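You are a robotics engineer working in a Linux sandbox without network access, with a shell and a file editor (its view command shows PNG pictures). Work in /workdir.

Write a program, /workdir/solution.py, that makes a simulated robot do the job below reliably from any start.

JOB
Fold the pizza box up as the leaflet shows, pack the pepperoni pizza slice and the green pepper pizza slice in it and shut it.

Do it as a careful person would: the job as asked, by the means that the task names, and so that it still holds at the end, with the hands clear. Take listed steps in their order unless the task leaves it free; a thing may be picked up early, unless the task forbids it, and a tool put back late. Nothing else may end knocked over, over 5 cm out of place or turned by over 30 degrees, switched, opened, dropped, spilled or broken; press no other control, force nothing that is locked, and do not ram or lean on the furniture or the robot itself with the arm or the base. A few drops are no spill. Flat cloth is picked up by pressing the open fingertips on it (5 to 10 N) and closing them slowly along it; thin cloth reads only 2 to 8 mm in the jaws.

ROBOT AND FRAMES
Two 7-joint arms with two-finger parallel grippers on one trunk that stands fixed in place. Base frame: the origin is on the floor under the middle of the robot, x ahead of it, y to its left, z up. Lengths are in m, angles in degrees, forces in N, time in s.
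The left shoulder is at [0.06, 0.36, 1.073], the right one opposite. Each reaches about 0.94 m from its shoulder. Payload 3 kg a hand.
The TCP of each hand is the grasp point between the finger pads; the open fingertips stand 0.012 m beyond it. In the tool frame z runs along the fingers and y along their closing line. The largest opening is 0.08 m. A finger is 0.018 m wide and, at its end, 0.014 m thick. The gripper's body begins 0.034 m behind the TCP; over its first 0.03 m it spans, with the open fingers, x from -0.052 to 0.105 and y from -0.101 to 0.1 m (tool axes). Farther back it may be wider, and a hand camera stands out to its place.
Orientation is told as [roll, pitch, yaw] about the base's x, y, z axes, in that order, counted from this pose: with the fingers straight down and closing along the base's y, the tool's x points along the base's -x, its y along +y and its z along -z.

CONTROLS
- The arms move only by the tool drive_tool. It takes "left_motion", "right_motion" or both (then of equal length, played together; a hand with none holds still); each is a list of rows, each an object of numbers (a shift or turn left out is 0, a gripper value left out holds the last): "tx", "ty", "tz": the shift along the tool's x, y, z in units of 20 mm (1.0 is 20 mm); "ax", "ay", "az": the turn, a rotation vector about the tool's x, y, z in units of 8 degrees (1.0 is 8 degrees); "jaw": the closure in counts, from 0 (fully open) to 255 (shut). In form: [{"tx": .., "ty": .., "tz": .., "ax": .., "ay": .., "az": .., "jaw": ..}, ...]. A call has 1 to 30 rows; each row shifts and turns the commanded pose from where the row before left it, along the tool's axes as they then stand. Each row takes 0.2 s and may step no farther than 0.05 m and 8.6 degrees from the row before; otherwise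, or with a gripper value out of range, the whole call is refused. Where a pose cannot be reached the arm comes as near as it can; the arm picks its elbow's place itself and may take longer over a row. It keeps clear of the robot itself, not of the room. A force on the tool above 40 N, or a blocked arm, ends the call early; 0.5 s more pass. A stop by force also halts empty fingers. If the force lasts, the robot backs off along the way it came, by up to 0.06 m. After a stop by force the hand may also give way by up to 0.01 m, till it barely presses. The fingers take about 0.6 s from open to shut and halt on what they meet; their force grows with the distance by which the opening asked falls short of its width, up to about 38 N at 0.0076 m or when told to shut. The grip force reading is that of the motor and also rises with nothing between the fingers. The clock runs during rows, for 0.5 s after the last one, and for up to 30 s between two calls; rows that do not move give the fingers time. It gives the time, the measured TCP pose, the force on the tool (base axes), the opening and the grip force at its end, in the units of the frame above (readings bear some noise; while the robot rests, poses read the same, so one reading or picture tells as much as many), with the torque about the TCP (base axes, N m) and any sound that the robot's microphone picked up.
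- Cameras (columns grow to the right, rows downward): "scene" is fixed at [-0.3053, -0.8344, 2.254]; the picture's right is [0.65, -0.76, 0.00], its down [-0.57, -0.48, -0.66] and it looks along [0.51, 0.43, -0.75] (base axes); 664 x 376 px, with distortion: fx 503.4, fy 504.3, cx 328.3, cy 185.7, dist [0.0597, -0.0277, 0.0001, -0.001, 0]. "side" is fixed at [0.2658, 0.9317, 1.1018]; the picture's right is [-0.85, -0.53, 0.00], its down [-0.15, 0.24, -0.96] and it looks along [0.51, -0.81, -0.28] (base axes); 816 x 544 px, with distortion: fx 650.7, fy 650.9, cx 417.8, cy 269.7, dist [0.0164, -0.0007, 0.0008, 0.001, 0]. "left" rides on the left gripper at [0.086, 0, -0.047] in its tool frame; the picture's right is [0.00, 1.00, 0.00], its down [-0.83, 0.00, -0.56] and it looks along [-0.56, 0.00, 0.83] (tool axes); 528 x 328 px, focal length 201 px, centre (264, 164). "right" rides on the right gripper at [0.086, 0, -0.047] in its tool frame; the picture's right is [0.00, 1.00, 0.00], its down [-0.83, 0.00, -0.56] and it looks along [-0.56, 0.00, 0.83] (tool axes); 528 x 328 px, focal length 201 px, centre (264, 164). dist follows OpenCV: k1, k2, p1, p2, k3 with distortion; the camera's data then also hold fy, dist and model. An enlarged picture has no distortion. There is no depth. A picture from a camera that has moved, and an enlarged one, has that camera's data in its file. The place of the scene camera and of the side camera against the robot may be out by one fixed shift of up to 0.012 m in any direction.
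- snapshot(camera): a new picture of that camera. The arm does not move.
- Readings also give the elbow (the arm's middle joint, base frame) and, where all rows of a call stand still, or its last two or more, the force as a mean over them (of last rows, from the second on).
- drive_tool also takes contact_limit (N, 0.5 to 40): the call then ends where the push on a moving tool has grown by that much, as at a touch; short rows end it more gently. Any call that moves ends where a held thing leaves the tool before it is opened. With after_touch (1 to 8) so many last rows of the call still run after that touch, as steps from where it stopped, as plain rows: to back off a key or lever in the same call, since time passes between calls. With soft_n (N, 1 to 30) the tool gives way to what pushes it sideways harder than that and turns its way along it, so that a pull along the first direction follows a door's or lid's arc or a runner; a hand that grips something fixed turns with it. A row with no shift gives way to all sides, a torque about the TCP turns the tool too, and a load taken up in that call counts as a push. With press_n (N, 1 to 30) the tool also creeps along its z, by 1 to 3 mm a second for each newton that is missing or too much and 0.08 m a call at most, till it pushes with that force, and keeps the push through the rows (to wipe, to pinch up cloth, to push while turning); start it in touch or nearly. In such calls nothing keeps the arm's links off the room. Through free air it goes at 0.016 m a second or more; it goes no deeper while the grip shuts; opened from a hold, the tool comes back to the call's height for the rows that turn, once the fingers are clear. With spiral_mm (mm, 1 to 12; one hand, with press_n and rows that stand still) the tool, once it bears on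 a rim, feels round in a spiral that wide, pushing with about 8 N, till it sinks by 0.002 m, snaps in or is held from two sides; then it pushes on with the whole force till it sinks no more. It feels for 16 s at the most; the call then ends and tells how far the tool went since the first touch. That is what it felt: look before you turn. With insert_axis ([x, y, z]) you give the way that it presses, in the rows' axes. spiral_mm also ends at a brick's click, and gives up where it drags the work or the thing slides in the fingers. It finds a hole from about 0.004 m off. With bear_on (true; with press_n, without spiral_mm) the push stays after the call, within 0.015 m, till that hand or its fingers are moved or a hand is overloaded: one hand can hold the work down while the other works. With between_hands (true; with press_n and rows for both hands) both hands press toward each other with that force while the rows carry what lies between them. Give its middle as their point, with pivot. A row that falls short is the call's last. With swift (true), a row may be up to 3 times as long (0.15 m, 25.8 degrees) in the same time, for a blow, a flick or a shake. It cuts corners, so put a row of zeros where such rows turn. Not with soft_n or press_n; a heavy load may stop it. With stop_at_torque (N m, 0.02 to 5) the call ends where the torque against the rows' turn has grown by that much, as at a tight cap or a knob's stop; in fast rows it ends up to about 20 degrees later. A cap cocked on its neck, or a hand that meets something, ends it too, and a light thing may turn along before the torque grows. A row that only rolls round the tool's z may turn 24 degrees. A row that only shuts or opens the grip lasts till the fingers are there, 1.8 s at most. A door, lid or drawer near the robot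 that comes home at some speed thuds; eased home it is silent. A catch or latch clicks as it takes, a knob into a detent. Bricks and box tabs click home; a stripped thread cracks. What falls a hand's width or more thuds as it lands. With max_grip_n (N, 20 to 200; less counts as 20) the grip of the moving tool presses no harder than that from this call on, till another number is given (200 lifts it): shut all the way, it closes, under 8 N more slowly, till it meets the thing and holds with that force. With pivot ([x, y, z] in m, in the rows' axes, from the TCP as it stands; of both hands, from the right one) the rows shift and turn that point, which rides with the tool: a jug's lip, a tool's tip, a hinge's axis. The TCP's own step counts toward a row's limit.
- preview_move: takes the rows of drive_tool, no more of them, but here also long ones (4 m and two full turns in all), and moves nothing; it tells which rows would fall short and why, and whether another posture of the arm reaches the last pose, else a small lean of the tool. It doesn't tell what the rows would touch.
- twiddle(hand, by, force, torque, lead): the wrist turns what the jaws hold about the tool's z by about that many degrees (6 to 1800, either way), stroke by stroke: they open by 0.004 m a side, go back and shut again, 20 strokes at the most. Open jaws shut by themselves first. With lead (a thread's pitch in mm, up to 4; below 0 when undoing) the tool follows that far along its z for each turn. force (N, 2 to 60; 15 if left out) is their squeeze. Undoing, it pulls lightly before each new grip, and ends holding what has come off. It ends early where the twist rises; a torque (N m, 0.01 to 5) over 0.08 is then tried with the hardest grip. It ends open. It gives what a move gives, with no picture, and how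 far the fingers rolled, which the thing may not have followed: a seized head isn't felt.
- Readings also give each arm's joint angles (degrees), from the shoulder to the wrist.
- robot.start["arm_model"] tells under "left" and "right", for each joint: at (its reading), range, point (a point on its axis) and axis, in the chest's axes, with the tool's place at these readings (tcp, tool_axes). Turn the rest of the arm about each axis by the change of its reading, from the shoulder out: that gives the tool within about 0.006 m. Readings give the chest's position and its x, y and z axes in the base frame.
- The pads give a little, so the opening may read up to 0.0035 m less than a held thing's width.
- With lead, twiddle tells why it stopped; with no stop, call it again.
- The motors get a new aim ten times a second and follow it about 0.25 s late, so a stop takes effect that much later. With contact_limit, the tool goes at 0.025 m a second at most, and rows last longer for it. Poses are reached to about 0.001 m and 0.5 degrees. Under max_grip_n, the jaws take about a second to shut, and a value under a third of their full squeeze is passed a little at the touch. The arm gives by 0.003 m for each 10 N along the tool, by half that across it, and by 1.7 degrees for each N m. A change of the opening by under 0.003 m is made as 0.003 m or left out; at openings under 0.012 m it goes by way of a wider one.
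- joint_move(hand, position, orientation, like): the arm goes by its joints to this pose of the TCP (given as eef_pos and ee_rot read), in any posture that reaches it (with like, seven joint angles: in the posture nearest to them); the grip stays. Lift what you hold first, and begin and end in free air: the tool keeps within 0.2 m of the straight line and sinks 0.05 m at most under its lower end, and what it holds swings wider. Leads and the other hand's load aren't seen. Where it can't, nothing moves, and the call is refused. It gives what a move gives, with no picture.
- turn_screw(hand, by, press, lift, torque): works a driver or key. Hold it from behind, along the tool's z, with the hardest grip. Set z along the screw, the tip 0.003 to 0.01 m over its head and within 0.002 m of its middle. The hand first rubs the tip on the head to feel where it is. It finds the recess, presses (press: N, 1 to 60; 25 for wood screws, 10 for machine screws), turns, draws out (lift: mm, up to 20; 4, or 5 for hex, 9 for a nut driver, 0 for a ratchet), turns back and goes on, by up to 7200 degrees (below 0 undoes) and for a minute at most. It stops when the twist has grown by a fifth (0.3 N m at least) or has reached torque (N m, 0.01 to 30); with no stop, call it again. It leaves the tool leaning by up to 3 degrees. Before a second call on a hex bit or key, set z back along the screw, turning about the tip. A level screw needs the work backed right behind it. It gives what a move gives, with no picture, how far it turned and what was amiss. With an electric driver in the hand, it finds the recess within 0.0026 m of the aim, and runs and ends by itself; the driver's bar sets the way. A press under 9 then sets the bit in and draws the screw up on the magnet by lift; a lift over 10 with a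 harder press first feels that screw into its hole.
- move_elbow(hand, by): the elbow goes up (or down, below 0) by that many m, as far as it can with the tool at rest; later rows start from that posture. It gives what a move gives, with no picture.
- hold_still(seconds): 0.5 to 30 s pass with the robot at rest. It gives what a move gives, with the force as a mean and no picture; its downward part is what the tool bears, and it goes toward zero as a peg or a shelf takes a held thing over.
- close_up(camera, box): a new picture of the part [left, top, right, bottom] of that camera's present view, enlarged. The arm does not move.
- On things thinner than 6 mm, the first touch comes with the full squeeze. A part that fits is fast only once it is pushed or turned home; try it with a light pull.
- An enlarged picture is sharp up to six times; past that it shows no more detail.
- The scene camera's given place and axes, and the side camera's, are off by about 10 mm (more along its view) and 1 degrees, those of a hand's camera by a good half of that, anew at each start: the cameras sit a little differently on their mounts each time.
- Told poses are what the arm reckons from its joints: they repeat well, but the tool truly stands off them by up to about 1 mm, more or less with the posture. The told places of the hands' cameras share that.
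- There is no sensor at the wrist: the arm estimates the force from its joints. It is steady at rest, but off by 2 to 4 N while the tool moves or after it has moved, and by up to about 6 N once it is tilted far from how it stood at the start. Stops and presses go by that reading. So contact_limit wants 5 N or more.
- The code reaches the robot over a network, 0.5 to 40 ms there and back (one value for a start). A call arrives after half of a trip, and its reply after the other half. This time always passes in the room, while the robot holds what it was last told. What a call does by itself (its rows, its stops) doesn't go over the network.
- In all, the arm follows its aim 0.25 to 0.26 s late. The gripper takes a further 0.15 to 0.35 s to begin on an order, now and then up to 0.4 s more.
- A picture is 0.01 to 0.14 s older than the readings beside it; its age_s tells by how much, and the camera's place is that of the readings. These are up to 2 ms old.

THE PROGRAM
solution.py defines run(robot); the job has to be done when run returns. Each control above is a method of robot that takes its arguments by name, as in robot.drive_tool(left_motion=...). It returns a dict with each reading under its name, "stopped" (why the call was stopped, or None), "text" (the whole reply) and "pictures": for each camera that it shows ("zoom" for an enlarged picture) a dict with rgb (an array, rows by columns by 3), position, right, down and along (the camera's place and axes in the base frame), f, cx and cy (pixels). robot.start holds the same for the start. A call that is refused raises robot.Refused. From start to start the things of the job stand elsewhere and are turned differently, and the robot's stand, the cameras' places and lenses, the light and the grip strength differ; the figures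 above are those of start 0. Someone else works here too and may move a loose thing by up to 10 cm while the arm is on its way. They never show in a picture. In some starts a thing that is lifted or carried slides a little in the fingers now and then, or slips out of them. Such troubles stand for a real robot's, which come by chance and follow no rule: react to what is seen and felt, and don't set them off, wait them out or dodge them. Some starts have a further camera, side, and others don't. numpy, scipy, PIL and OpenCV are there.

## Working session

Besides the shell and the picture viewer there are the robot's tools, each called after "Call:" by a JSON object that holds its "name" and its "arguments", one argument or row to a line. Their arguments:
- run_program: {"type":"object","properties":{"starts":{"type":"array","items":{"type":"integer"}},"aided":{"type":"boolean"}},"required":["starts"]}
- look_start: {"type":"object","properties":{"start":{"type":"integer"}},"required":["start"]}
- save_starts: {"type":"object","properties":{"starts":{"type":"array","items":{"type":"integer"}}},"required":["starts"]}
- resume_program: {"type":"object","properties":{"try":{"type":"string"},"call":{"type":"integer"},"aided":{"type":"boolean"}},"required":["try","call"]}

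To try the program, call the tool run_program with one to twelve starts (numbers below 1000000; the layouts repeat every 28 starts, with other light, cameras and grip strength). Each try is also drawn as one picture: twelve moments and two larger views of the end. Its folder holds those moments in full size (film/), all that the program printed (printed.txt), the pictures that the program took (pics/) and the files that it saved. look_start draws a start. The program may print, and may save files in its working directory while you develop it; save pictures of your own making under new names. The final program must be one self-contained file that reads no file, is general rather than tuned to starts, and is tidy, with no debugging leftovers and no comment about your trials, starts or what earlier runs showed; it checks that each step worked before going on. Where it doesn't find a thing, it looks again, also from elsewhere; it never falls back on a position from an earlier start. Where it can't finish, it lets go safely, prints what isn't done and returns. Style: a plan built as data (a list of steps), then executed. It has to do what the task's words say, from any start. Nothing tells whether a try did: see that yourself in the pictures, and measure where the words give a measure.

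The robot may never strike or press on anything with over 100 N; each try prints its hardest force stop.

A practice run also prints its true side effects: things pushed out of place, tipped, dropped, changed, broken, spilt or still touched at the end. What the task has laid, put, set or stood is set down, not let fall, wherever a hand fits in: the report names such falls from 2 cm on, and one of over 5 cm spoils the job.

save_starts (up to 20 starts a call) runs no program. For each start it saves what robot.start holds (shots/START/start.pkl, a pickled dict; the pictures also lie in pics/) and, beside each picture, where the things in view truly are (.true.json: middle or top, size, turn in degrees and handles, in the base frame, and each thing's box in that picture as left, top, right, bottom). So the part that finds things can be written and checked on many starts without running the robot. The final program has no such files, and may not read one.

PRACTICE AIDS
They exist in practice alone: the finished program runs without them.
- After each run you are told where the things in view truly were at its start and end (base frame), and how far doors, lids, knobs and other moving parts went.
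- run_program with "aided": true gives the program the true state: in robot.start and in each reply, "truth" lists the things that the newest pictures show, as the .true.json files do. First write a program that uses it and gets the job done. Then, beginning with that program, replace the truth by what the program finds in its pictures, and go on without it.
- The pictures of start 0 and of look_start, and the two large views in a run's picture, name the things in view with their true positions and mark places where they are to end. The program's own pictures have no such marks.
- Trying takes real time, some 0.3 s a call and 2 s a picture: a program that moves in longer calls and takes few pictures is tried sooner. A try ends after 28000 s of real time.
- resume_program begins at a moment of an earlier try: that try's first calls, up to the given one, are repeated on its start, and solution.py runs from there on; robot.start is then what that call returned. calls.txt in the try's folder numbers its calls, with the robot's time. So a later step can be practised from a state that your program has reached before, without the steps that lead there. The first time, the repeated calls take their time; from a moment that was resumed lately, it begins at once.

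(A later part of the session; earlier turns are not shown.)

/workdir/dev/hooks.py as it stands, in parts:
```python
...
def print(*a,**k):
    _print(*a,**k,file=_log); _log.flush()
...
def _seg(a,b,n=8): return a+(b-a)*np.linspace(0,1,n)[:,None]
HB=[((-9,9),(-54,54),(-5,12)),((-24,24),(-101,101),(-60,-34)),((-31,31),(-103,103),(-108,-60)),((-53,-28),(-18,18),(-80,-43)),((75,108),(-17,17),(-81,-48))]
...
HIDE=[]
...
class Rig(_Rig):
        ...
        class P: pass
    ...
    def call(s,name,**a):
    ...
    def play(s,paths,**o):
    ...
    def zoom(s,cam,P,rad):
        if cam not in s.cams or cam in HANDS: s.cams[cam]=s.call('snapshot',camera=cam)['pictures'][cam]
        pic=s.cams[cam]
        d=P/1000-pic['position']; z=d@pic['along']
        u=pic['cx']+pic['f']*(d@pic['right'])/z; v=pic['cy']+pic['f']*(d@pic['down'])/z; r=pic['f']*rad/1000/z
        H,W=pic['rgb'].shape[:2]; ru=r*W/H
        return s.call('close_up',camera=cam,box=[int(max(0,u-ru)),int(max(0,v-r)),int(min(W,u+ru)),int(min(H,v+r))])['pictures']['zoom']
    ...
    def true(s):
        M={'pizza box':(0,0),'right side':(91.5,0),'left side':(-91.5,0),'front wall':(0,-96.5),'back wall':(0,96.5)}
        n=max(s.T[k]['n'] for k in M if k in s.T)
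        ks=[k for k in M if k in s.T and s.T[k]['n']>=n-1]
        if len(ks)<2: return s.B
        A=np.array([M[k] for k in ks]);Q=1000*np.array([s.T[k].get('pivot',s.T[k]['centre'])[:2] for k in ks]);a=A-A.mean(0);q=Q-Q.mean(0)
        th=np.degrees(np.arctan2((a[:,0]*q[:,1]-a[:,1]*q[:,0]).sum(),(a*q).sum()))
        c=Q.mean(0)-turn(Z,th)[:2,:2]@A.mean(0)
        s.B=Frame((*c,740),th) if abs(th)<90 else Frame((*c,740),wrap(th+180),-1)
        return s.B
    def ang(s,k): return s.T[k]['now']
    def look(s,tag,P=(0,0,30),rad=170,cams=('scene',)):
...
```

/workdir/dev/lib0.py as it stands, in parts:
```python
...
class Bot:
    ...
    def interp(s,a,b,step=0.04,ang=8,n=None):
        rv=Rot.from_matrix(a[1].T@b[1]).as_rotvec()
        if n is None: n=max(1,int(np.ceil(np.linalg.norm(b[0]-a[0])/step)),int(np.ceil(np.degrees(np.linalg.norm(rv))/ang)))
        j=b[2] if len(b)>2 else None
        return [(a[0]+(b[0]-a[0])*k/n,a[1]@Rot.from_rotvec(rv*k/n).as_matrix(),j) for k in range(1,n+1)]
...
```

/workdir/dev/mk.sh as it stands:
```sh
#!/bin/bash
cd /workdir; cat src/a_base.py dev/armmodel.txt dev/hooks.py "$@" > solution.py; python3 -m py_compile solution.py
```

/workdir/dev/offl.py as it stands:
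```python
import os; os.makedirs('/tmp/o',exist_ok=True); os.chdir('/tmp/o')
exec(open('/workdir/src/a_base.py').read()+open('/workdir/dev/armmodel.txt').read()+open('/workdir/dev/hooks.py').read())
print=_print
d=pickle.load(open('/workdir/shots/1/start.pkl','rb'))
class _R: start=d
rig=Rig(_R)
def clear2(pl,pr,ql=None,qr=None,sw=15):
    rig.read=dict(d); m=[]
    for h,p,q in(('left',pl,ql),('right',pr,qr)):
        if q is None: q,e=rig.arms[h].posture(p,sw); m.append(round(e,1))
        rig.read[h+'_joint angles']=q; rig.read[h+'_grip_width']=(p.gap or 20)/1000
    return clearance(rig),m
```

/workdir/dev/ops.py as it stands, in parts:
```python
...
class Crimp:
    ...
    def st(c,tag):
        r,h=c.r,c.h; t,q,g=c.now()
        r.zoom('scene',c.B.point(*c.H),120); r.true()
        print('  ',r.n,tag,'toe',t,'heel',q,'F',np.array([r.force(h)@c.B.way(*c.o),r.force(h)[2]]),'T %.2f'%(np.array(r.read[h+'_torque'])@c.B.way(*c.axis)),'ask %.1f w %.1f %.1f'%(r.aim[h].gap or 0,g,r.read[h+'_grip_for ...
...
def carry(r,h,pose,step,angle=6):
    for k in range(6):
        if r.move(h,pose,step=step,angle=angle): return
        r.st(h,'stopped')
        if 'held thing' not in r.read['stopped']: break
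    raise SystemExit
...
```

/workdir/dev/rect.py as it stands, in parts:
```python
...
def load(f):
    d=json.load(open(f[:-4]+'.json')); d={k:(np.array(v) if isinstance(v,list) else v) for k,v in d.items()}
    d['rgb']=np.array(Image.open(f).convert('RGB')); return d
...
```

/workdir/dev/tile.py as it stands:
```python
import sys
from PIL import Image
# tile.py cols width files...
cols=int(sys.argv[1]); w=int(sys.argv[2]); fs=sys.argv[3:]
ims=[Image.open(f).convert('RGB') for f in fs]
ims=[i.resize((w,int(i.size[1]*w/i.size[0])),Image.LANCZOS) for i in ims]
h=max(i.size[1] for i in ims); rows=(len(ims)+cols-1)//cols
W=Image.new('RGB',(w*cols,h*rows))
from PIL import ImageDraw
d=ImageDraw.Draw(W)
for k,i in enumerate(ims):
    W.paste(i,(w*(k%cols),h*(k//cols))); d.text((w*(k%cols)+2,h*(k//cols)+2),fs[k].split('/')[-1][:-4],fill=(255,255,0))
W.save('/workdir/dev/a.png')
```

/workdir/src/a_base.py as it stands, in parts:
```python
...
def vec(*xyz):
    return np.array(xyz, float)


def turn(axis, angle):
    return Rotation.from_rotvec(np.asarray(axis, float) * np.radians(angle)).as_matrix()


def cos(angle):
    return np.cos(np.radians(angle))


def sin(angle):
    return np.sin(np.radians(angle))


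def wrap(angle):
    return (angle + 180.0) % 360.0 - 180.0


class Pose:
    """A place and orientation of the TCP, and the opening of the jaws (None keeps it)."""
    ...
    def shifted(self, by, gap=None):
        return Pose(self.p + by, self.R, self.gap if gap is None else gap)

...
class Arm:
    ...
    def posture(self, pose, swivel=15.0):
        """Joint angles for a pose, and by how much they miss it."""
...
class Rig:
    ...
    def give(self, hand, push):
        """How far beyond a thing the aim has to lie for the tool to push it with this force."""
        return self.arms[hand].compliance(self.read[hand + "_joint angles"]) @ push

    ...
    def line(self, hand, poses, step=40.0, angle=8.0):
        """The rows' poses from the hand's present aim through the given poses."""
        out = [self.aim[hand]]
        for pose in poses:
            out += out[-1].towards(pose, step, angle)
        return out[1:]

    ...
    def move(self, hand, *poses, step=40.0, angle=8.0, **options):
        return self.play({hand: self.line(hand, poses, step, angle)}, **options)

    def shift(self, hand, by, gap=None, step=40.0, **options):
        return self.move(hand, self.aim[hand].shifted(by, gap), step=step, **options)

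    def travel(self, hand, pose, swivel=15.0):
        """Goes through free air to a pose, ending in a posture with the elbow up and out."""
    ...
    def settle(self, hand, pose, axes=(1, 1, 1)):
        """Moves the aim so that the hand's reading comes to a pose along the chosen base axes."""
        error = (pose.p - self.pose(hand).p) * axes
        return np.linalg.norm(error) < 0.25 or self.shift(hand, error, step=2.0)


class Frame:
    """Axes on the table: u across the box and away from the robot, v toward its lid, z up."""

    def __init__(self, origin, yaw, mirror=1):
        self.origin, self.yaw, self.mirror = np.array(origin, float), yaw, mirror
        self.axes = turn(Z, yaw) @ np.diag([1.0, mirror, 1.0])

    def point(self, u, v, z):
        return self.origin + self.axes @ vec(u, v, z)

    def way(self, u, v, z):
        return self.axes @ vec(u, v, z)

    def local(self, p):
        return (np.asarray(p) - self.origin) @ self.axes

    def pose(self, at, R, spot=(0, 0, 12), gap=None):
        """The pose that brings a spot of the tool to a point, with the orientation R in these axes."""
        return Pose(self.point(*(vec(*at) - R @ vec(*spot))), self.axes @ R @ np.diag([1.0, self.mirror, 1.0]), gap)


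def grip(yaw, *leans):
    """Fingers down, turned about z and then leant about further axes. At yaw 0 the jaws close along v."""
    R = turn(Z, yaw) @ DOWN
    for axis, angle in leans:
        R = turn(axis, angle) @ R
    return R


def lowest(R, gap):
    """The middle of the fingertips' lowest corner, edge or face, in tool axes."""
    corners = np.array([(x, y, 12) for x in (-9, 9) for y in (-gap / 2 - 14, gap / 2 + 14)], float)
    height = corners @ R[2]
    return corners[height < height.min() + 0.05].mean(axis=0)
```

View /workdir/dev/a.png

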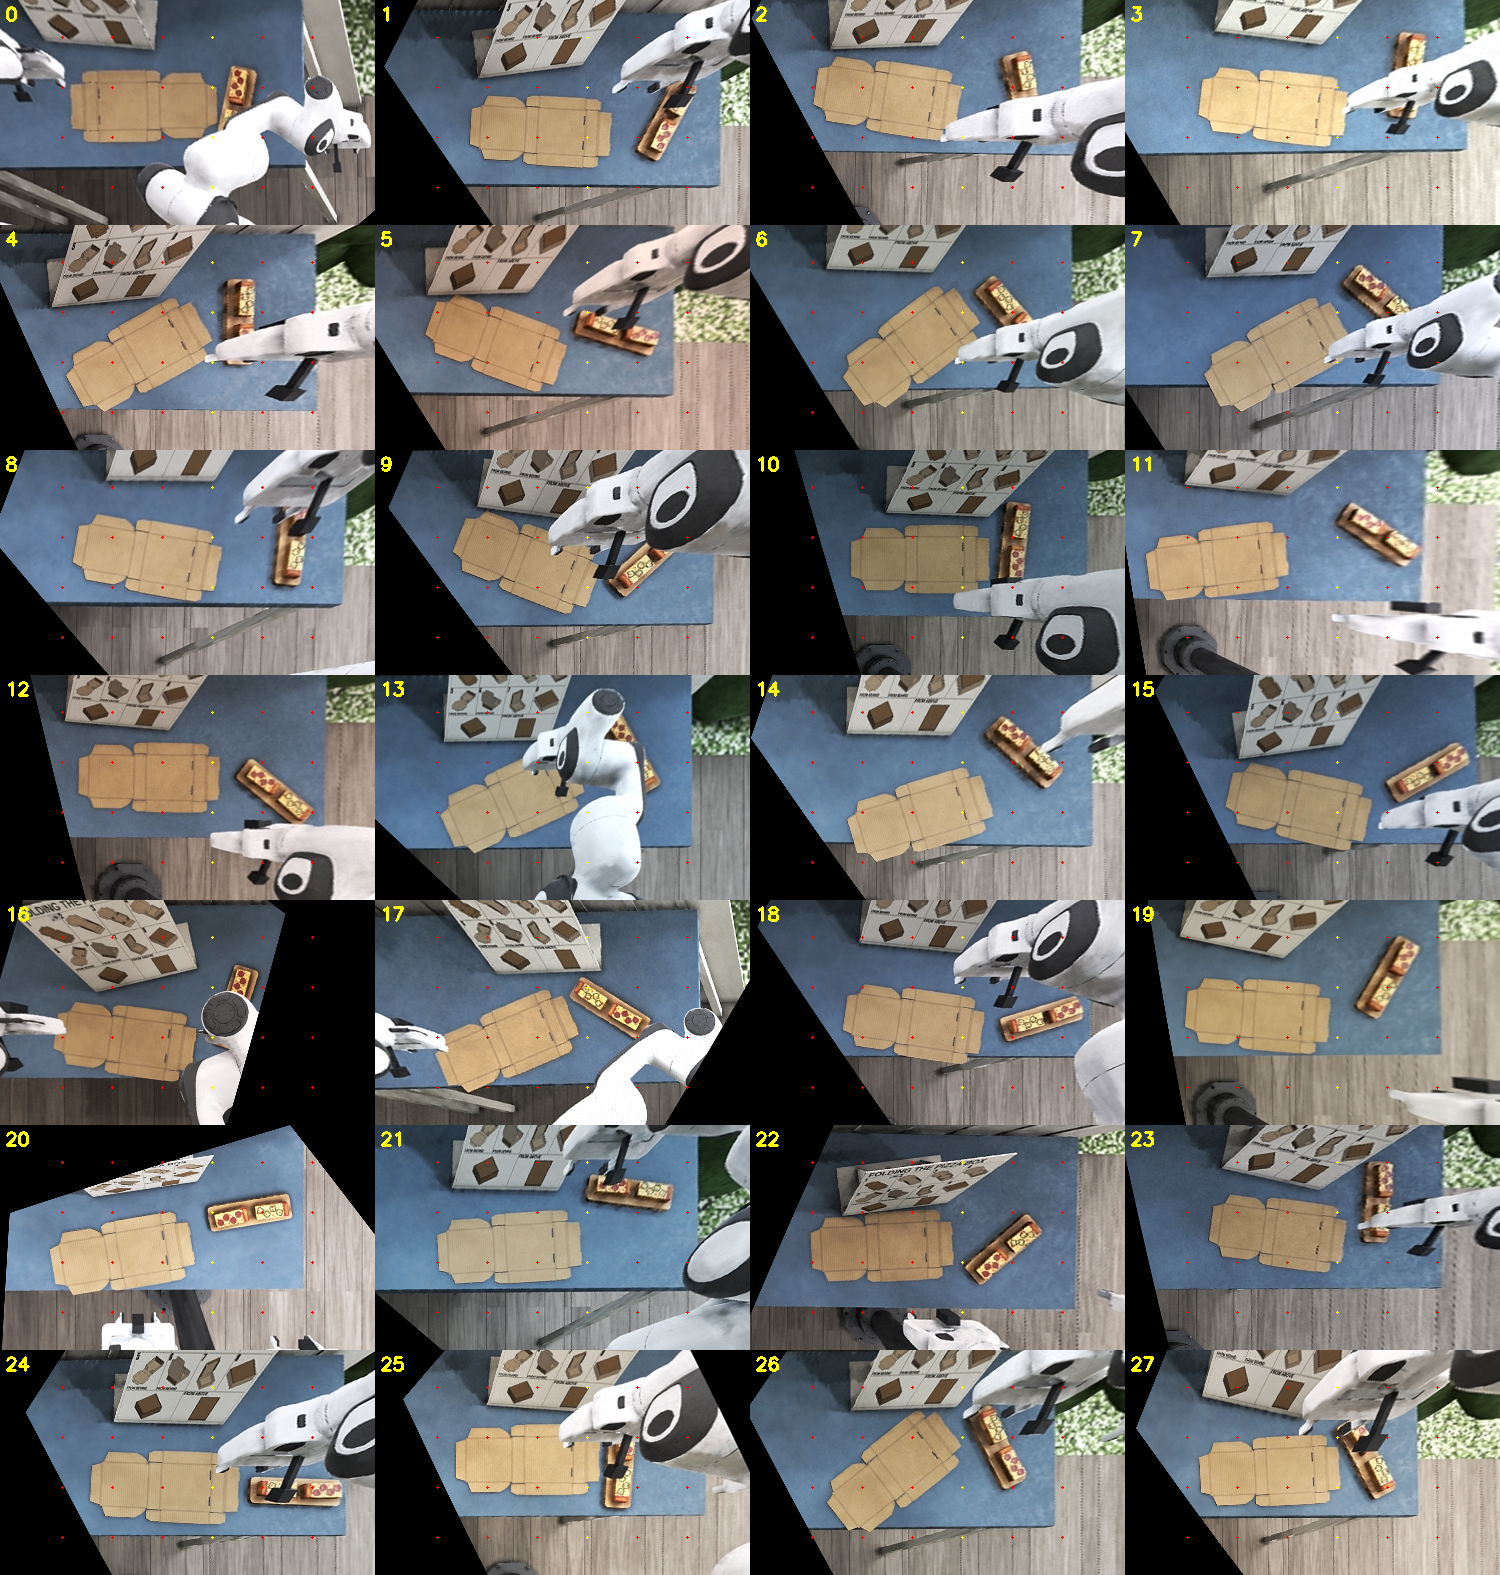

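```bash
cd /workdir && python3 - <<'EOF'
import re
s=open('src/a_base.py').read()
i=s.index('class Frame:'); j=s.index('def grip(')
new='''class Frame:
    """A set of axes u, v, z. On the box, u runs across it, v toward its lid and z up from the table."""

    def __init__(self, origin, axes):
        self.origin = np.array(origin, float)
        self.axes = axes if np.ndim(axes) else turn(Z, axes)
        self.yaw = np.degrees(np.arctan2(self.axes[1, 0], self.axes[0, 0]))

    def point(self, *at):
        return self.origin + self.axes @ vec(*at)

    def way(self, *along):
        return self.axes @ vec(*along)

    def local(self, p):
        return (np.asarray(p) - self.origin) @ self.axes

    def turned(self, about, axis, angle):
        """These axes, turned about a line through one of their points."""
        R = turn(axis, angle)
        return Frame(self.point(*(about - R @ about)), self.axes @ R)

    def pose(self, at, R, spot=(0, 0, 12), gap=None):
        """The pose that brings a spot of the tool to a point, with the orientation R in these axes."""
        return Pose(self.point(*(vec(*at) - R @ vec(*spot))), self.axes @ R, gap)


def tool(along, camera):
    """The orientation with the fingers along one direction and the camera toward another."""
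    z = vec(*along) / np.linalg.norm(along)
    y = np.cross(z, camera)
    y /= np.linalg.norm(y)
    return np.c_[np.cross(y, z), y, z]


'''
open('src/a_base.py','w').write(s[:i]+new+s[j:])
open('src/b_box.py','w').write('''

# The flat blank in the box's axes. Each panel: its parent, a point on its crease, the way it extends, its outline.
def mirrored(half):
    return half + [(-u, v) for u, v in reversed(half)]


PANELS = {
    "base": (None, (0, 0), None, mirrored([(91.5, -96.5), (91.5, 96.5)])),
    "front wall": ("base", (0, -96.5), -V, mirrored([(93, -96.5), (93, -144.5)])),
    "wall top": ("front wall", (0, -144.5), -V, mirrored([(89, -144.5), (89, -151.3)])),
    "inner wall": ("wall top", (0, -151.3), -V,
                   mirrored([(89, -151.3), (86, -198), (66, -198), (64, -200.5), (32, -200.5), (30, -198)])),
    "back wall": ("base", (0, 96.5), V, mirrored([(93, 96.5), (93, 144.7)])),
    "lid": ("back wall", (0, 144.7), V, mirrored([(87, 144.7), (87, 327.7)])),
    "flap": ("lid", (0, 327.7), V, mirrored([(82, 327.7), (70, 367)])),
}
for SIGN, NAME in ((-1, "left"), (1, "right")):
    for PART, PARENT, CREASE, WAY, OUTLINE in (
            ("side", "base", (91.5, 0), SIGN * U, [(91.5, -93.2), (139.5, -93.2), (139.5, 93.2), (91.5, 93.2)]),
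            ("front ear", NAME + " side", (115, -93.2), -V, [(95, -93.2), (137.5, -93.2), (137.5, -131), (128, -151), (95, -151)]),
            ("back ear", NAME + " side", (115, 93.2), V, [(95, 93.2), (137.5, 93.2), (137.5, 128), (128, 147), (95, 147)]),
            ("wing", "lid", (87, 240), SIGN * U, [(87, 148), (97, 153), (106, 160), (114, 170), (121, 182), (125.5, 195), (125.5, 305), (87, 320)])):
        PANELS[NAME + " " + PART] = (PARENT, (SIGN * CREASE[0], CREASE[1]), WAY, [(SIGN * u, v) for u, v in OUTLINE])


def panel(box, name, folds):
    """The axes that carry the flat blank's coordinates of a panel to where it stands with these folds."""
    parent, crease, way, _ = PANELS[name]
    if parent is None:
        return box
    return panel(box, parent, folds).turned(vec(*crease, 1.5), np.cross(way, Z), folds.get(name, 0.0))
''')
EOF
sed -i 's#cat src/a_base.py dev/armmodel.txt#cat src/a_base.py src/b_box.py dev/armmodel.txt#' dev/mk.sh
sed -i "s#open('/workdir/src/a_base.py').read()+#open('/workdir/src/a_base.py').read()+open('/workdir/src/b_box.py').read()+#" dev/offl.py
sed -i 's#s.B=Frame((\*c,740),th) if abs(th)<90 else Frame((\*c,740),wrap(th+180),-1)#s.B=Frame((*c,740),th)#' dev/hooks.py
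cat >> dev/offl.py <<'EOF'
def panelpts(B,folds,names=None,d=6):
    out=[]
    for n,(par,c,w,o) in PANELS.items():
        if names and n not in names: continue
        o=np.array(o,float); P=panel(B,n,folds)
        pts=np.vstack([_seg(a,b,int(np.linalg.norm(a-b)/d)+2) for a,b in zip(o,np.roll(o,-1,0))])
        g=np.stack(np.meshgrid(np.arange(o[:,0].min(),o[:,0].max(),12),np.arange(o[:,1].min(),o[:,1].max(),12)),-1).reshape(-1,2)
        g=g[[cv2.pointPolygonTest(o.astype(np.float32),tuple(map(float,p)),False)>0 for p in g]].reshape(-1,2)
        pts=np.vstack([pts,g]); out.append(P.origin+np.c_[pts,np.full(len(pts),1.5)]@P.axes.T)
    return np.vstack(out)
def bodydist(pts,pose):
    L=(pts-pose.p)@pose.R; out=[]
    for b in HB[1:]+[((24,80),(-8,8),(-78,-62))]:
        b=np.array(b,float); d=np.maximum(b[:,0]-L,L-b[:,1]); out.append((np.linalg.norm(np.maximum(d,0),axis=1)+np.minimum(d.max(1),0)).min())
    return round(min(out)-1.5)
TRAY={'left side':90,'right side':90,'left front ear':90,'right front ear':90,'left back ear':86,'right back ear':86,'front wall':90,'wall top':85,'inner wall':95}
EOF
cat > /tmp/t.py <<'EOF'
exec(open('/workdir/dev/offl.py').read())
def wingpose(B,s,f,lam=30,St=290,cam=1):
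    n=('left wing','right wing')[s>0]
    return panel(B,n,f).pose((s*105,St,1.5),tool(-(cos(lam)*V+s*sin(lam)*U),cam*V),gap=3)
def flappose(B,f,cam=1,lam=0):
    return panel(B,'flap',f).pose((0,349,1.5),tool(-(cos(lam)*V+sin(lam)*U),cam*U),gap=3)
for pos in ((560,280),(660,100),(660,230)):
  for th in (0,30,60,90):
    B=Frame((*pos,740),th); F=B.pose((-91.5,-40,28),grip(90,(U,20)),gap=3); out=[]
    for s in(1,-1):
        for a in (0,95):
            f={**TRAY,'back wall':50,'lid':5,('left wing','right wing')[s>0]:a}
            p=wingpose(B,s,f); c,m=clear2(p,F); out.append((min(c),*map(float,m),bodydist(panelpts(B,f),p)))
    for a in (0,112):
        f={**TRAY,'back wall':45,'lid':3,'left wing':57,'right wing':57,'flap':a}
        p=flappose(B,f); c,m=clear2(p,F); out.append((min(c),*map(float,m),bodydist(panelpts(B,f),p)))
    print(pos,th,*out)
EOF
python3 /tmp/t.py
```

```text
(560, 280) 0 (253, 0.0, 0.0, 11) (193, 0.0, 0.0, 10) (200, 0.0, 0.0, 11) (173, 0.0, 0.0, 10) (260, 0.0, 0.0, 26) (34, 0.0, 0.0, 23)
(560, 280) 30 (253, 0.0, 0.0, 11) (190, 0.0, 0.0, 10) (150, 0.0, 0.0, 11) (166, 0.0, 0.0, 10) (271, 0.0, 0.0, 26) (34, 0.0, 0.0, 23)
(560, 280) 60 (253, 0.0, 0.0, 11) (180, 0.0, 0.0, 10) (61, 59.8, 0.0, 11) (121, 0.2, 0.0, 10) (121, 44.2, 0.0, 26) (10, 0.0, 0.0, 23)
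(560, 280) 90 (206, 0.0, 11.0, 11) (128, 0.1, 11.0, 10) (29, 0.0, 11.0, 11) (29, 0.0, 11.0, 10) (95, 74.5, 11.0, 26) (1, 0.0, 11.0, 23)
(660, 100) 0 (249, 10.9, 0.0, 11) (210, 0.0, 0.0, 10) (179, 0.0, 0.0, 11) (173, 0.0, 0.0, 10) (286, 0.0, 0.0, 27) (34, 0.0, 0.0, 23)
(660, 100) 30 (253, 0.0, 0.0, 11) (199, 0.0, 0.0, 10) (123, 0.0, 0.0, 11) (139, 0.0, 0.0, 10) (237, 0.0, 0.0, 26) (1, 0.0, 0.0, 23)
(660, 100) 60 (228, 0.0, 0.0, 11) (159, 0.0, 0.0, 10) (101, 0.0, 0.0, 11) (104, 0.0, 0.0, 10) (197, 0.0, 0.0, 26) (1, 0.0, 0.0, 23)
(660, 100) 90 (182, 0.0, 2.2, 11) (94, 0.0, 2.2, 10) (-29, 0.0, 2.2, 11) (-4, 0.0, 2.2, 10) (124, 0.0, 2.2, 26) (-38, 0.0, 2.2, 23)
(660, 230) 0 (231, 21.9, 0.0, 11) (197, 0.0, 0.0, 10) (200, 0.0, 0.0, 11) (186, 0.0, 0.0, 10) (286, 0.0, 0.0, 26) (34, 0.0, 0.0, 23)
(660, 230) 30 (253, 0.0, 0.0, 11) (196, 0.0, 0.0, 10) (138, 0.0, 0.0, 11) (155, 0.0, 0.0, 10) (257, 0.0, 0.0, 26) (15, 0.0, 0.0, 23)
(660, 230) 60 (243, 0.0, 0.0, 11) (171, 0.0, 0.0, 10) (102, 0.0, 0.0, 11) (111, 0.0, 0.0, 10) (208, 0.0, 0.0, 26) (-1, 0.0, 0.0, 23)
(660, 230) 90 (194, 0.0, 34.0, 11) (101, 0.0, 34.0, 10) (-12, 0.0, 34.0, 11) (-7, 0.0, 34.0, 10) (129, 0.0, 34.0, 26) (11, 0.0, 34.0, 23)
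```

```bash
cd /workdir && cat > /tmp/t.py <<'EOF'
exec(open('/workdir/dev/offl.py').read())
def cup(B,s,f,out=0,lam=40,tilt=40,g=40,St=280,cam=1):
    # flat coords: outer face is -Z
    R=turn(V,-s*lam)@turn(U,tilt)@tool(Z,cam*V)
    sy=np.sign(R[0,1])*s
    spot=vec(9*(-cam),sy*g/2,12)
    return panel(B,'lid',f).pose((s*(88.5+out),St,23),R,spot,gap=g)
for pos in ((560,280),(660,100),(660,230)):
  for th in (45,60,75,90):
   for cam in (1,):
    B=Frame((*pos,740),th); out=[]
    for a,b,tilt,o,w in ((48,4,75,17,57),(80,15,50,17,57),(90,35,35,0,90),(90,68,25,0,90)):
            f={**TRAY,'back wall':a,'lid':b,'left wing':w,'right wing':w,'flap':66}
            K,F=cup(B,1,f,o,tilt=tilt,cam=cam),cup(B,-1,f,o,tilt=tilt,cam=cam); c,m=clear2(K,F); out.append((*c,*map(float,m),bodydist(panelpts(B,f),K)))
            if th==90 and pos[1]==100: print('   ',B.axes.T@K.R[:,2]*100,B.axes.T@K.R[:,0]*100)
    print(pos,th,cam,*out)
EOF
python3 /tmp/t.py
```

```text
(560, 280) 45 1 (-17, 10, 0.0, 11.4, -5) (105, 31, 0.0, 0.0, 5) (143, 16, 0.0, 0.0, 4) (181, 27, 0.0, 0.0, 11)
(560, 280) 60 1 (-25, -1, 0.0, 0.0, -5) (135, 31, 0.0, 0.0, 5) (169, 16, 0.0, 0.0, 4) (182, 27, 0.0, 0.0, 11)
(560, 280) 75 1 (13, -1, 0.0, 0.0, -5) (160, 31, 0.0, 0.0, 5) (167, 16, 0.0, 0.0, 4) (163, 27, 0.0, 0.0, 11)
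(560, 280) 90 1 (115, 13, 16.0, 0.0, -5) (154, 31, 0.0, 0.0, 5) (167, 16, 0.0, 0.0, 4) (187, 27, 0.0, 0.0, 11)
(660, 100) 45 1 (60, -1, 0.0, 0.0, -5) (152, 31, 0.0, 0.0, 5) (162, 16, 0.0, 0.0, 4) (168, 25, 9.6, 0.0, 11)
(660, 100) 60 1 (82, -1, 0.0, 0.0, -5) (151, 31, 0.0, 0.0, 5) (167, 16, 0.0, 0.0, 4) (188, 27, 0.0, 0.0, 11)
(660, 100) 75 1 (115, -1, 0.0, 0.0, -5) (146, 31, 0.0, 0.0, 5) (168, 16, 0.0, 0.0, 4) (175, 27, 0.0, 0.0, 11)
    [-16.6 -75.1 -63.9] [-62.1 -42.4  66. ]
    [-41.3 -42.4 -80.6] [-49.2 -64.1  58.9]
    [-52.7 -18.5 -83. ] [-36.9 -83.   41.9]
    [-58.3  13.2 -80.2] [-27.2 -96.2   3.9]
(660, 100) 90 1 (133, -1, 0.0, 0.0, -5) (217, 31, 0.0, 0.0, 5) (146, 16, 0.0, 0.0, 4) (166, 27, 0.0, 0.0, 11)
(660, 230) 45 1 (43, -1, 0.0, 0.4, -5) (107, 31, 0.0, 0.0, 5) (133, 16, 0.0, 0.0, 4) (160, 27, 0.1, 0.0, 11)
(660, 230) 60 1 (65, -1, 0.0, 0.0, -5) (154, 31, 0.0, 0.0, 5) (167, 16, 0.0, 0.0, 4) (138, 27, 0.1, 0.0, 11)
(660, 230) 75 1 (95, -1, 0.0, 0.0, -5) (152, 31, 0.0, 0.0, 5) (167, 16, 0.0, 0.0, 4) (197, 27, 0.0, 0.0, 11)
(660, 230) 90 1 (95, -1, 0.0, 0.0, -5) (217, 31, 0.0, 0.0, 5) (147, 16, 0.0, 0.0, 4) (184, 27, 0.0, 0.0, 11)
```

```bash
cd /workdir && cat > dev/ops2.py <<'EOF'
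def folds(r):
    M={'back wall':'back wall','lid':'lid','flap':'lid flap','left wing':'left lid wing','right wing':'right lid wing'}
    return {k:r.ang(v) for k,v in M.items() if v in r.T}
GRAB=lambda B,gap=None,z=28: B.pose((-91.5,-40,z),grip(90,(U,20)),gap=gap)
def grab_tray(r,B,F):
    r.travel(F,GRAB(B,30,110)); r.move(F,GRAB(B),step=15); r.shift(F,0*Z,0); r.call('hold_still',seconds=1); r.st(F,'pinch')
def press_tray(r,B,F,N=8):
    r.move(F,GRAB(B).shifted(r.give(F,-N*Z)),step=2); r.st(F,'press')
def move_tray(r,B,F,goal):
    n=int(max(abs(goal.yaw-B.yaw)/5,np.linalg.norm(goal.origin-B.origin)/15,1))+1
    ok=r.play({F:r.line(F,[GRAB(Frame(B.origin+(goal.origin-B.origin)*k/n,B.yaw+(goal.yaw-B.yaw)*k/n)).shifted(Z*0.5) for k in range(n+1)])}); r.st(F,'moved',goal)
def raise_lid(r,B,K,F):
    L=270.5; sp=vec(-9,0,12)
    def at(t,out=0):
        low=np.interp(t,(10,50,90),(26,24,18)); lean=np.interp(t,(20,60,90),(30,18,5))
        return B.pose((0,96.5+L*cos(t)+1.5*sin(t)-low*np.tan(np.radians(lean))+out,1.5+L*sin(t)-low),grip(-90,(U,-lean)),sp,50)
    r.travel(K,at(10,40).shifted(Z*60))
    r.play({F:[GRAB(B.turned(vec(0,-98,0),U,a)) for a in range(2,13,2)]}); r.st(F,'tilt'); r.look('tilt',(0,150,40),230,('side','scene')); print(r.T['lid flap']['centre'])
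    r.move(K,at(9,30),at(9),step=10)
    r.play({F:[GRAB(B.turned(vec(0,-98,0),U,a)) for a in range(10,-1,-2)]}); press_tray(r,B,F); r.look('under',(0,150,40),230)
    r.play({K:[at(t) for t in np.arange(10,96,3)]}); r.st(K,'up'); r.call('hold_still',seconds=8); r.look('up',(0,120,90),230)
    r.play({K:[at(t) for t in np.arange(90,42,-5)]}); r.move(K,at(45,40).shifted(Z*40)); r.look('rest',(0,120,90),230)
def pinch_fold(r,B,K,name,at,R,top,f):
    P=lambda a,gap=None: panel(B,name,{**f,name:a}).pose((*at,1.5),R,gap=gap)
    back=lambda p,d: p.shifted(-p.R[:,2]*d)
    r.travel(K,back(P(0,70),70)); r.move(K,P(0),step=15); r.move(K,P(0,0)); r.call('hold_still',seconds=0.8); r.st(K,'pinch')
    for a in (30,60,top):
        r.move(K,*[P(x) for x in np.linspace(a-30 if a<top else 60,a,7)[1:]]); r.st(K,a); r.st('right','')
    r.call('hold_still',seconds=8); r.look('over',(0,150,110),180)
    r.play({K:[P(a) for a in np.linspace(top,0.6*top,7)[1:]]}); r.shift(K,0*Z,30); r.move(K,back(r.aim[K],70),step=20); r.look('rest',(0,150,110),180)
def pack2(r,B,F,name,v,ask=(64,60,56.5,53)):
    r.zoom('scene',vec(700,-300,760),200); t=r.T[name]
    S=Frame((*(1000*np.array(t['centre'][:2])),752),t['yaw']); yaw=min((-90,90),key=lambda y:abs(wrap(S.yaw+y-40)))
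    R=grip(yaw); r.travel(F,S.pose((0,0,70),R,gap=76)); r.move(F,S.pose((0,0,4),R),step=15); r.settle(F,S.pose((0,0,4),R))
    for g in ask:
        r.shift(F,0*Z,g); r.call('hold_still',seconds=0.6)
    carry(r,F,S.pose((0,0,30),R),5); r.st(F,'up',S)
    carry(r,F,S.pose((0,0,100),R),15)
    R=grip(0)
    carry(r,F,B.pose((0,v-20,100),R),25); carry(r,F,B.pose((0,v,60),R),12); carry(r,F,B.pose((0,v,14),R),12); carry(r,F,B.pose((0,v,7.6),R),3); r.st(F,'down')
    r.shift(F,0*Z,59); r.shift(F,Z*50,step=20); r.shift(F,B.way(0,-30,50)); r.look('packed'); print(r.T[name])
def cup(B,s,f,out=0,lam=40,tilt=40,g=40,St=280,cam=1):
    R=turn(V,-s*lam)@turn(U,tilt)@tool(Z,cam*V)
    sy=np.sign(R[0,1])*s
    return panel(B,'lid',f).pose((s*(88.5+out),St,23),R,vec(9*(-cam),sy*g/2,12),gap=g)
EOF
cat > dev/e22.py <<'EOF'
HIDE[:]=["ear","front wall","inner","top","side"]
def run(robot):
    r=Rig(robot); r.B=Frame((640,86,740),-3); B=r.look('s'); K,F='left','right'
    r.shift(K,Z*60); r.move(K,r.aim[K].shifted(B.way(0,200,0)))
    grab_tray(r,B,F); B=r.look('held')
    raise_lid(r,B,K,F)
    G=Frame((620,150,740),20); move_tray(r,B,F,G); press_tray(r,G,F); B=r.look('moved',(0,100,90),230)
    f={'back wall':50,'lid':5}
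    for s,n in((1,'right wing'),(-1,'left wing')):
        pinch_fold(r,G,K,n,(s*105,290),tool(-(cos(30)*V+s*sin(30)*U),V),97,f)
    pinch_fold(r,G,K,'flap',(5,349),tool(-(cos(20)*V+sin(20)*U),U),113,{'back wall':45,'lid':3})
    r.travel(K,Pose((480,480,1050),grip(0)))
    G2=Frame((620,150,740),80); move_tray(r,G,F,G2); r.shift(F,0*Z,30); r.shift(F,Z*80); B=r.look('moved',(0,100,90),230)
    pack2(r,r.B,F,'green pepper pizza slice',41)
    pack2(r,r.B,F,'pepperoni pizza slice',-31)
EOF
dev/mk.sh dev/ops.py dev/ops2.py dev/e22.py
```

```text
(no output)
```

Call:
{"name": "resume_program", "arguments": {
  "try": "runs/041_start1",
  "call": 216,
  "aided": true
}}

```text
start 1: the program ran to its end; ended at 434 s after 51 calls; force stops 0; side effects: pizza box left side is still touched; picture: runs/052_start1/film.png
truly, at the start (base frame, m): pizza box middle [0.642, 0.087, 0.741], turned -3.0 degrees; pepperoni pizza slice middle [0.618, -0.292, 0.761], turned -115.0 degrees; pizza box inside top [0.642, 0.088, 0.743], turned -3.0 degrees; green pepper pizza slice middle [0.759, -0.367, 0.761], turned -120.0 degrees; pizza box left back ear middle [0.532, 0.212, 0.741], turned to 0.0 degrees (shut 90.0, open 0.0); pizza box back wall middle [0.648, 0.207, 0.741], turned to -0.0 degrees (shut 90.0, open 0.0); pizza box left side middle [0.526, 0.092, 0.741], turned to 0.0 degrees (shut 90.0, open 0.0); pizza box left lid wing middle [0.548, 0.331, 0.741], turned to 0.0 degrees (shut 90.0, open 0.0); pizza box lid middle [0.653, 0.323, 0.741], turned to 0.0 degrees (shut 90.0, open 0.0); pizza box right back ear middle [0.763, 0.201, 0.741], turned to 0.0 degrees (shut 90.0, open 0.0); pizza box right side middle [0.757, 0.081, 0.741],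 turned to 0.0 degrees (shut 90.0, open 0.0); pizza box left front ear middle [0.521, -0.03, 0.741], turned to -0.0 degrees (shut 90.0, open 0.0); serving board middle [0.688, -0.329, 0.746], turned -118.0 degrees; pizza box front wall middle [0.636, -0.034, 0.741], turned to -0.0 degrees (shut 90.0, open 0.0); pizza box wall top middle [0.635, -0.061, 0.741], turned to -0.0 degrees (shut 90.0, open 0.0); pizza box right lid wing middle [0.759, 0.321, 0.741], turned to 0.0 degrees (shut 90.0, open 0.0)
truly, at the end (base frame, m): pizza box middle [0.621, 0.15, 0.741], turned 20.0 degrees; pepperoni pizza slice middle [0.618, -0.292, 0.761], turned -115.0 degrees; pizza box inside top [0.62, 0.151, 0.743], turned 20.0 degrees; green pepper pizza slice middle [0.759, -0.367, 0.761], turned -120.0 degrees; pizza box left side middle [0.535, 0.118, 0.766], turned to 89.8 degrees (shut 90.0, open 0.0); pizza box left lid wing middle [0.449, 0.313, 0.826], turned to 0.0 degrees (shut 90.0, open 0.0); pizza box inner wall middle [0.651, 0.065, 0.767], turned to 99.1 degrees (shut 90.0, open 0.0); pizza box wall top middle [0.653, 0.062, 0.79], turned to 79.9 degrees (shut 90.0, open 0.0); pizza box front wall middle [0.654, 0.058, 0.766], turned to 89.5 degrees (shut 90.0, open 0.0); pizza box lid middle [0.55, 0.346, 0.824], turned to 3.8 degrees (shut 90.0, open 0.0); pizza box lid flap middle [0.52, 0.429, 0.892], turned to 1.4 degrees (shut 90.0, open 0.0); pizza box left back ear middle [0.528, 0.217, 0.766], turned to 85.0 degrees (shut 90.0, open 0.0); pizza box right front ear middle [0.712, 0.083, 0.766], turned to 89.6 degrees (shut 90.0, open 0.0); pizza box back wall middle [0.581, 0.259, 0.755], turned to 33.8 degrees (shut 90.0, open 0.0); pizza box right side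 middle [0.707, 0.181, 0.766], turned to 88.7 degrees (shut 90.0, open 0.0); pizza box right back ear middle [0.65, 0.261, 0.766], turned to 85.8 degrees (shut 90.0, open 0.0)
truly, parts that move: pizza box left back ear turns from 90 (shut) to 0 (open) degrees: 0 at the start, 0 to 89.1 on the way, 85 at the end; pizza box back wall turns from 90 (shut) to 0 (open) degrees: -0 at the start, -3.1 to 82.9 on the way, 33.8 at the end; pizza box left side turns from 90 (shut) to 0 (open) degrees: 0 at the start, 0 to 90 on the way, 89.8 at the end; pizza box left lid wing turns from 90 (shut) to 0 (open) degrees: 0 at the start, 0 to 0 on the way, 0 at the end; pizza box lid turns from 90 (shut) to 0 (open) degrees: 0 at the start, -2.1 to 16.7 on the way, 3.8 at the end; pizza box right back ear turns from 90 (shut) to 0 (open) degrees: 0 at the start, 0 to 89 on the way, 85.8 at the end; pizza box right side turns from 90 (shut) to 0 (open) degrees: 0 at the start, 0 to 88.7 on the way, 88.7 at the end; pizza box left front ear turns from 90 (shut) to 0 (open) degrees: -0 at the start, -0 to -0 on the way, -0 at the end
```

```bash
cd /workdir && cat runs/052_start1/log.txt | cut -c1-190; python3 dev/tile.py 4 400 $(ls runs/052_start1/v*.png | tail -16)
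```

```text
LOOK 2 s [639.6  86.2] -2.6 t 0 0.741 
  9 pinch r tip [-91.8 -40.4  28.2] err [-0.3 -0.4  0.2] F [ 1.5  2.9 -1.3] w 2.7 20.7 cl (405, 465)
LOOK 10 held [640.4  86.2] -2.6 t 0 0.742 
  13 tilt r tip [-91.9 -47.   39. ] err [-0.4  0.1 -0.4] F [ 1.   3.5 -1.8] w 2.7 21.6 cl (429, 414)
LOOK 16 tilt [641.   84.2] -2.5 t 12 0.761 bwall=-3
[0.656, 0.427, 0.816]
  19 press r tip [-92.2 -38.5  28.2] err [1.2 0.  4.7] F [-0.2  1.3  6.5] w 2.7 21.4 cl (378, 353)
LOOK 20 under [641.6  85.8] -2.6 t 0 0.742 bwall=5 lid=5
  21 up l tip [ -0.9  87.  253.1] err [0.2 0.1 0.6] F [-1.4  1.6 -1.5] w 49.9 0.0 cl (172, 135)
LOOK 23 up [641.4  85.8] -2.6 t 0 0.742 bwall=83 lid=14 lidflap=2
LOOK 26 rest [641.4  86.2] -2.6 t 0 0.742 bwall=34 lid=4
  27 moved r tip [-91.8 -40.2  28.8] err [-0.3 -0.2  0.3] F [ 0.9 -0.1 -0.8] w 2.7 21.0 cl (336, 302)
  28 press r tip [-93.2  -9.8  27.7] err [1.3 0.2 4.2] F [1.  0.9 6.1] w 2.7 21.0 cl (338, 303)
LOOK 29 moved [621.2 149. ] 19.7 t 0 0.741 bwall=34 lid=4
  34 pinch l tip [102.8 213.1 158.3] err [-0.5  0.4  0.8] F [-0.  -1.5  0.7] w 0.0 15.9 cl (372, 254)
  35 30 l tip [100.9 205.1 163.3] err [ 0.  -0.2  0.7] F [ 0.8 -0.4 -0.6] w 0.0 16.9 cl (319, 222)
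  35  r tip [-92.2 -39.6  27.6] err [ 1.3 -0.3  4.1] F [1.5 1.2 5.7] w 2.7 20.9 cl (319, 222)
  36 60 l tip [ 94.4 200.4 166.7] err [0.1 0.6 0.3] F [ 0.9 -0.2 -1.4] w 0.0 16.7 cl (266, 216)
  36  r tip [-92.2 -39.6  27.6] err [ 1.3 -0.3  4.1] F [0.9 0.2 6.9] w 2.7 21.3 cl (266, 216)
  37 97 l tip [ 82.7 198.2 168.3] err [-0.4  0.3  0.6] F [-0.1  0.8  0. ] w 0.0 16.5 cl (213, 222)
  37  r tip [-92.2 -39.6  27.6] err [ 1.3 -0.3  4.1] F [2.6 0.4 4.6] w 2.7 21.1 cl (213, 222)
LOOK 39 over [621.  149.6] 20.1 t 0 0.741 bwall=34 lid=4
LOOK 43 rest [621.  149.6] 20.1 t 0 0.741 bwall=34 lid=4
  48 pinch l tip [-106.   211.8  157.7] err [-0.4  0.1  0.2] F [-2.1  0.9 -0.1] w 0.0 15.9 cl (231, 162)
  49 30 l tip [-102.9  204.3  163.5] err [0.2 0.  0.9] F [-1.3  0.3 -0.9] w 0.0 15.8 cl (181, 165)
  49  r tip [-92.4 -39.8  27.2] err [ 1.3 -0.4  3.7] F [1.9 0.  4.7] w 2.7 21.2 cl (181, 165)
  50 60 l tip [-96.9 198.8 167.5] err [-0.3 -0.2  1.1] F [-0.6  0.3 -0.6] w 0.0 15.8 cl (172, 177)
  50  r tip [-92.4 -39.8  27.2] err [ 1.3 -0.4  3.7] F [0.7 0.1 5.4] w 2.7 21.1 cl (172, 177)
SHORT 51 left hand out of reach, approached as far as the arm can: row 3 (row 3: joint 5, 6, 7 at its end (1 is at the shoulder); short by 0.002 m and 6.0 degrees)
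```

View /workdir/dev/a.png

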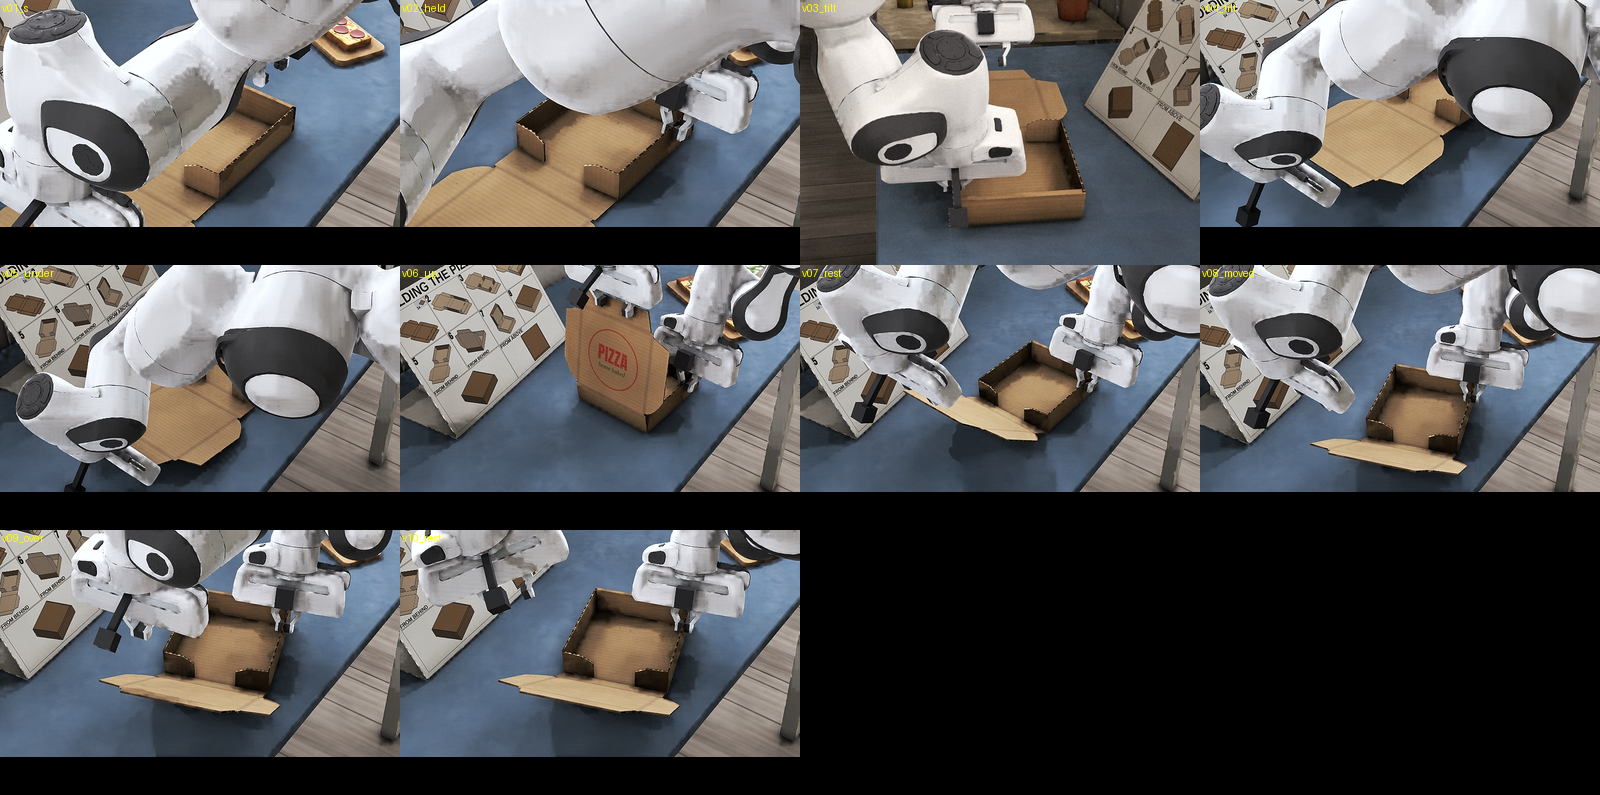

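```bash
cd /workdir && cat > /tmp/t.py <<'EOF'
exec(open('/workdir/dev/offl.py').read())
print(rig.arms['left'].range.T, rig.arms['right'].range.T)
def wingpose(B,s,f,lam=30,St=290,cam=1):
    n=('left wing','right wing')[s>0]
    return panel(B,n,f).pose((s*105,St,1.5),tool(-(cos(lam)*V+s*sin(lam)*U),cam*V),gap=3)
B=Frame((620,150,740),20)
for s in (1,-1):
  for a in (0,30,60,97):
    f={'back wall':45,'lid':5,('left wing','right wing')[s>0]:a}
    print(s,a,*rig.arms['left'].posture(wingpose(B,s,f)))
for cam in (1,-1):
 for a in (0,30,60,90,113):
    p=panel(B,'flap',{'back wall':35,'lid':3,'flap':a}).pose((5,349,1.5),tool(-(cos(20)*V+sin(20)*U),cam*U))
    print(cam,a,*rig.arms['left'].posture(p))
for h,q,*_ in pickle.load(open('/workdir/runs/052_start1/rec.pkl','rb'))[-12:]:
    if h=='left': print(q)
EOF
python3 /tmp/t.py
```

```text
[[-164.  -99. -164.    6. -164.  -33. -209.]
 [ 164.   99.  164.  174.  164.  179.  119.]] [[-164.  -99. -164.    6. -164.  -33. -209.]
 [ 164.   99.  164.  174.  164.  179.  119.]]
1 0 [-35.   39.3  23.2  95.1  24.1  79.5 -15.1] 7.841330244402501e-05
1 30 [-33.4  34.   26.  100.   12.8  71.7 -34.3] 7.269456125651676e-05
1 60 [-31.9  25.6  27.2 111.2   5.7  57.  -54.7] 0.02739160146545567
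1 97 [-32.2  16.1  28.9 128.3   2.2  31.4 -82.2] 0.025893657524441702
-1 0 [ 39.2 -12.2 -38.  162.2 138.5  21.3  75.1] 0.015429479966752037
-1 30 [ 52.   -8.2 -41.5 153.3 143.5   1.4 105.1] 0.002237821110970854
-1 60 [ 33.  -12.2 -29.2 168.1   3.8   3.9 -95.3] 0.01568666767448788
-1 97 [ 49.5  -9.6 -47.8 154.4   6.9  31.7 -68.1] 0.013476479919597524
1 0 [ -82.6   34.9   59.   126.9   20.2   63.2 -205. ] 0.0050232823179823275
1 30 [ -63.1   16.8   48.4  128.8   12.    59.2 -185.7] 0.0003606201646998506
1 60 [ -52.7   18.6   48.8  124.2  -16.7   66.4 -151.6] 0.00861664027840037
1 90 [ -29.7   27.2   37.3  112.9  -35.2   87.6 -127.7] 0.018776826496939972
1 113 [ -10.4   36.7   24.3  102.2  -41.7  105.1 -117.8] 7.372015569977328e-05
-1 0 [-45.1  20.5  19.9 124.9  40.6  73.3 -40. ] 0.0387308800879835
-1 30 [-42.5  12.8  27.3 128.4  19.1  60.8 -11.1] 0.032315981949321164
-1 60 [-48.5  17.2  44.3 124.3 -14.8  65.9  26.9] 0.004242418481573977
-1 90 [-24.5  25.6  31.4 113.2 -32.9  86.2  50.5] 0.0009838990457199674
-1 113 [-10.4  36.7  24.3 102.3 -41.7 105.1  62.2] 7.373682623494689e-05
[-30.7, 23.2, 27.8, 101.6, 2.0, 70.1, -47.6]
[28.8, -31.2, -20.8, 167.9, 129.0, 2.6, 88.2]
[22.1, -11.0, -14.3, 160.1, 141.9, 15.9, 77.7]
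[22.1, -11.0, -14.3, 160.1, 142.0, 15.9, 77.6]
[32.4, -5.2, -16.9, 150.0, 145.8, -4.0, 106.9]
[132.2, -10.7, -116.8, 134.9, 154.4, -25.6, 120.0]
```

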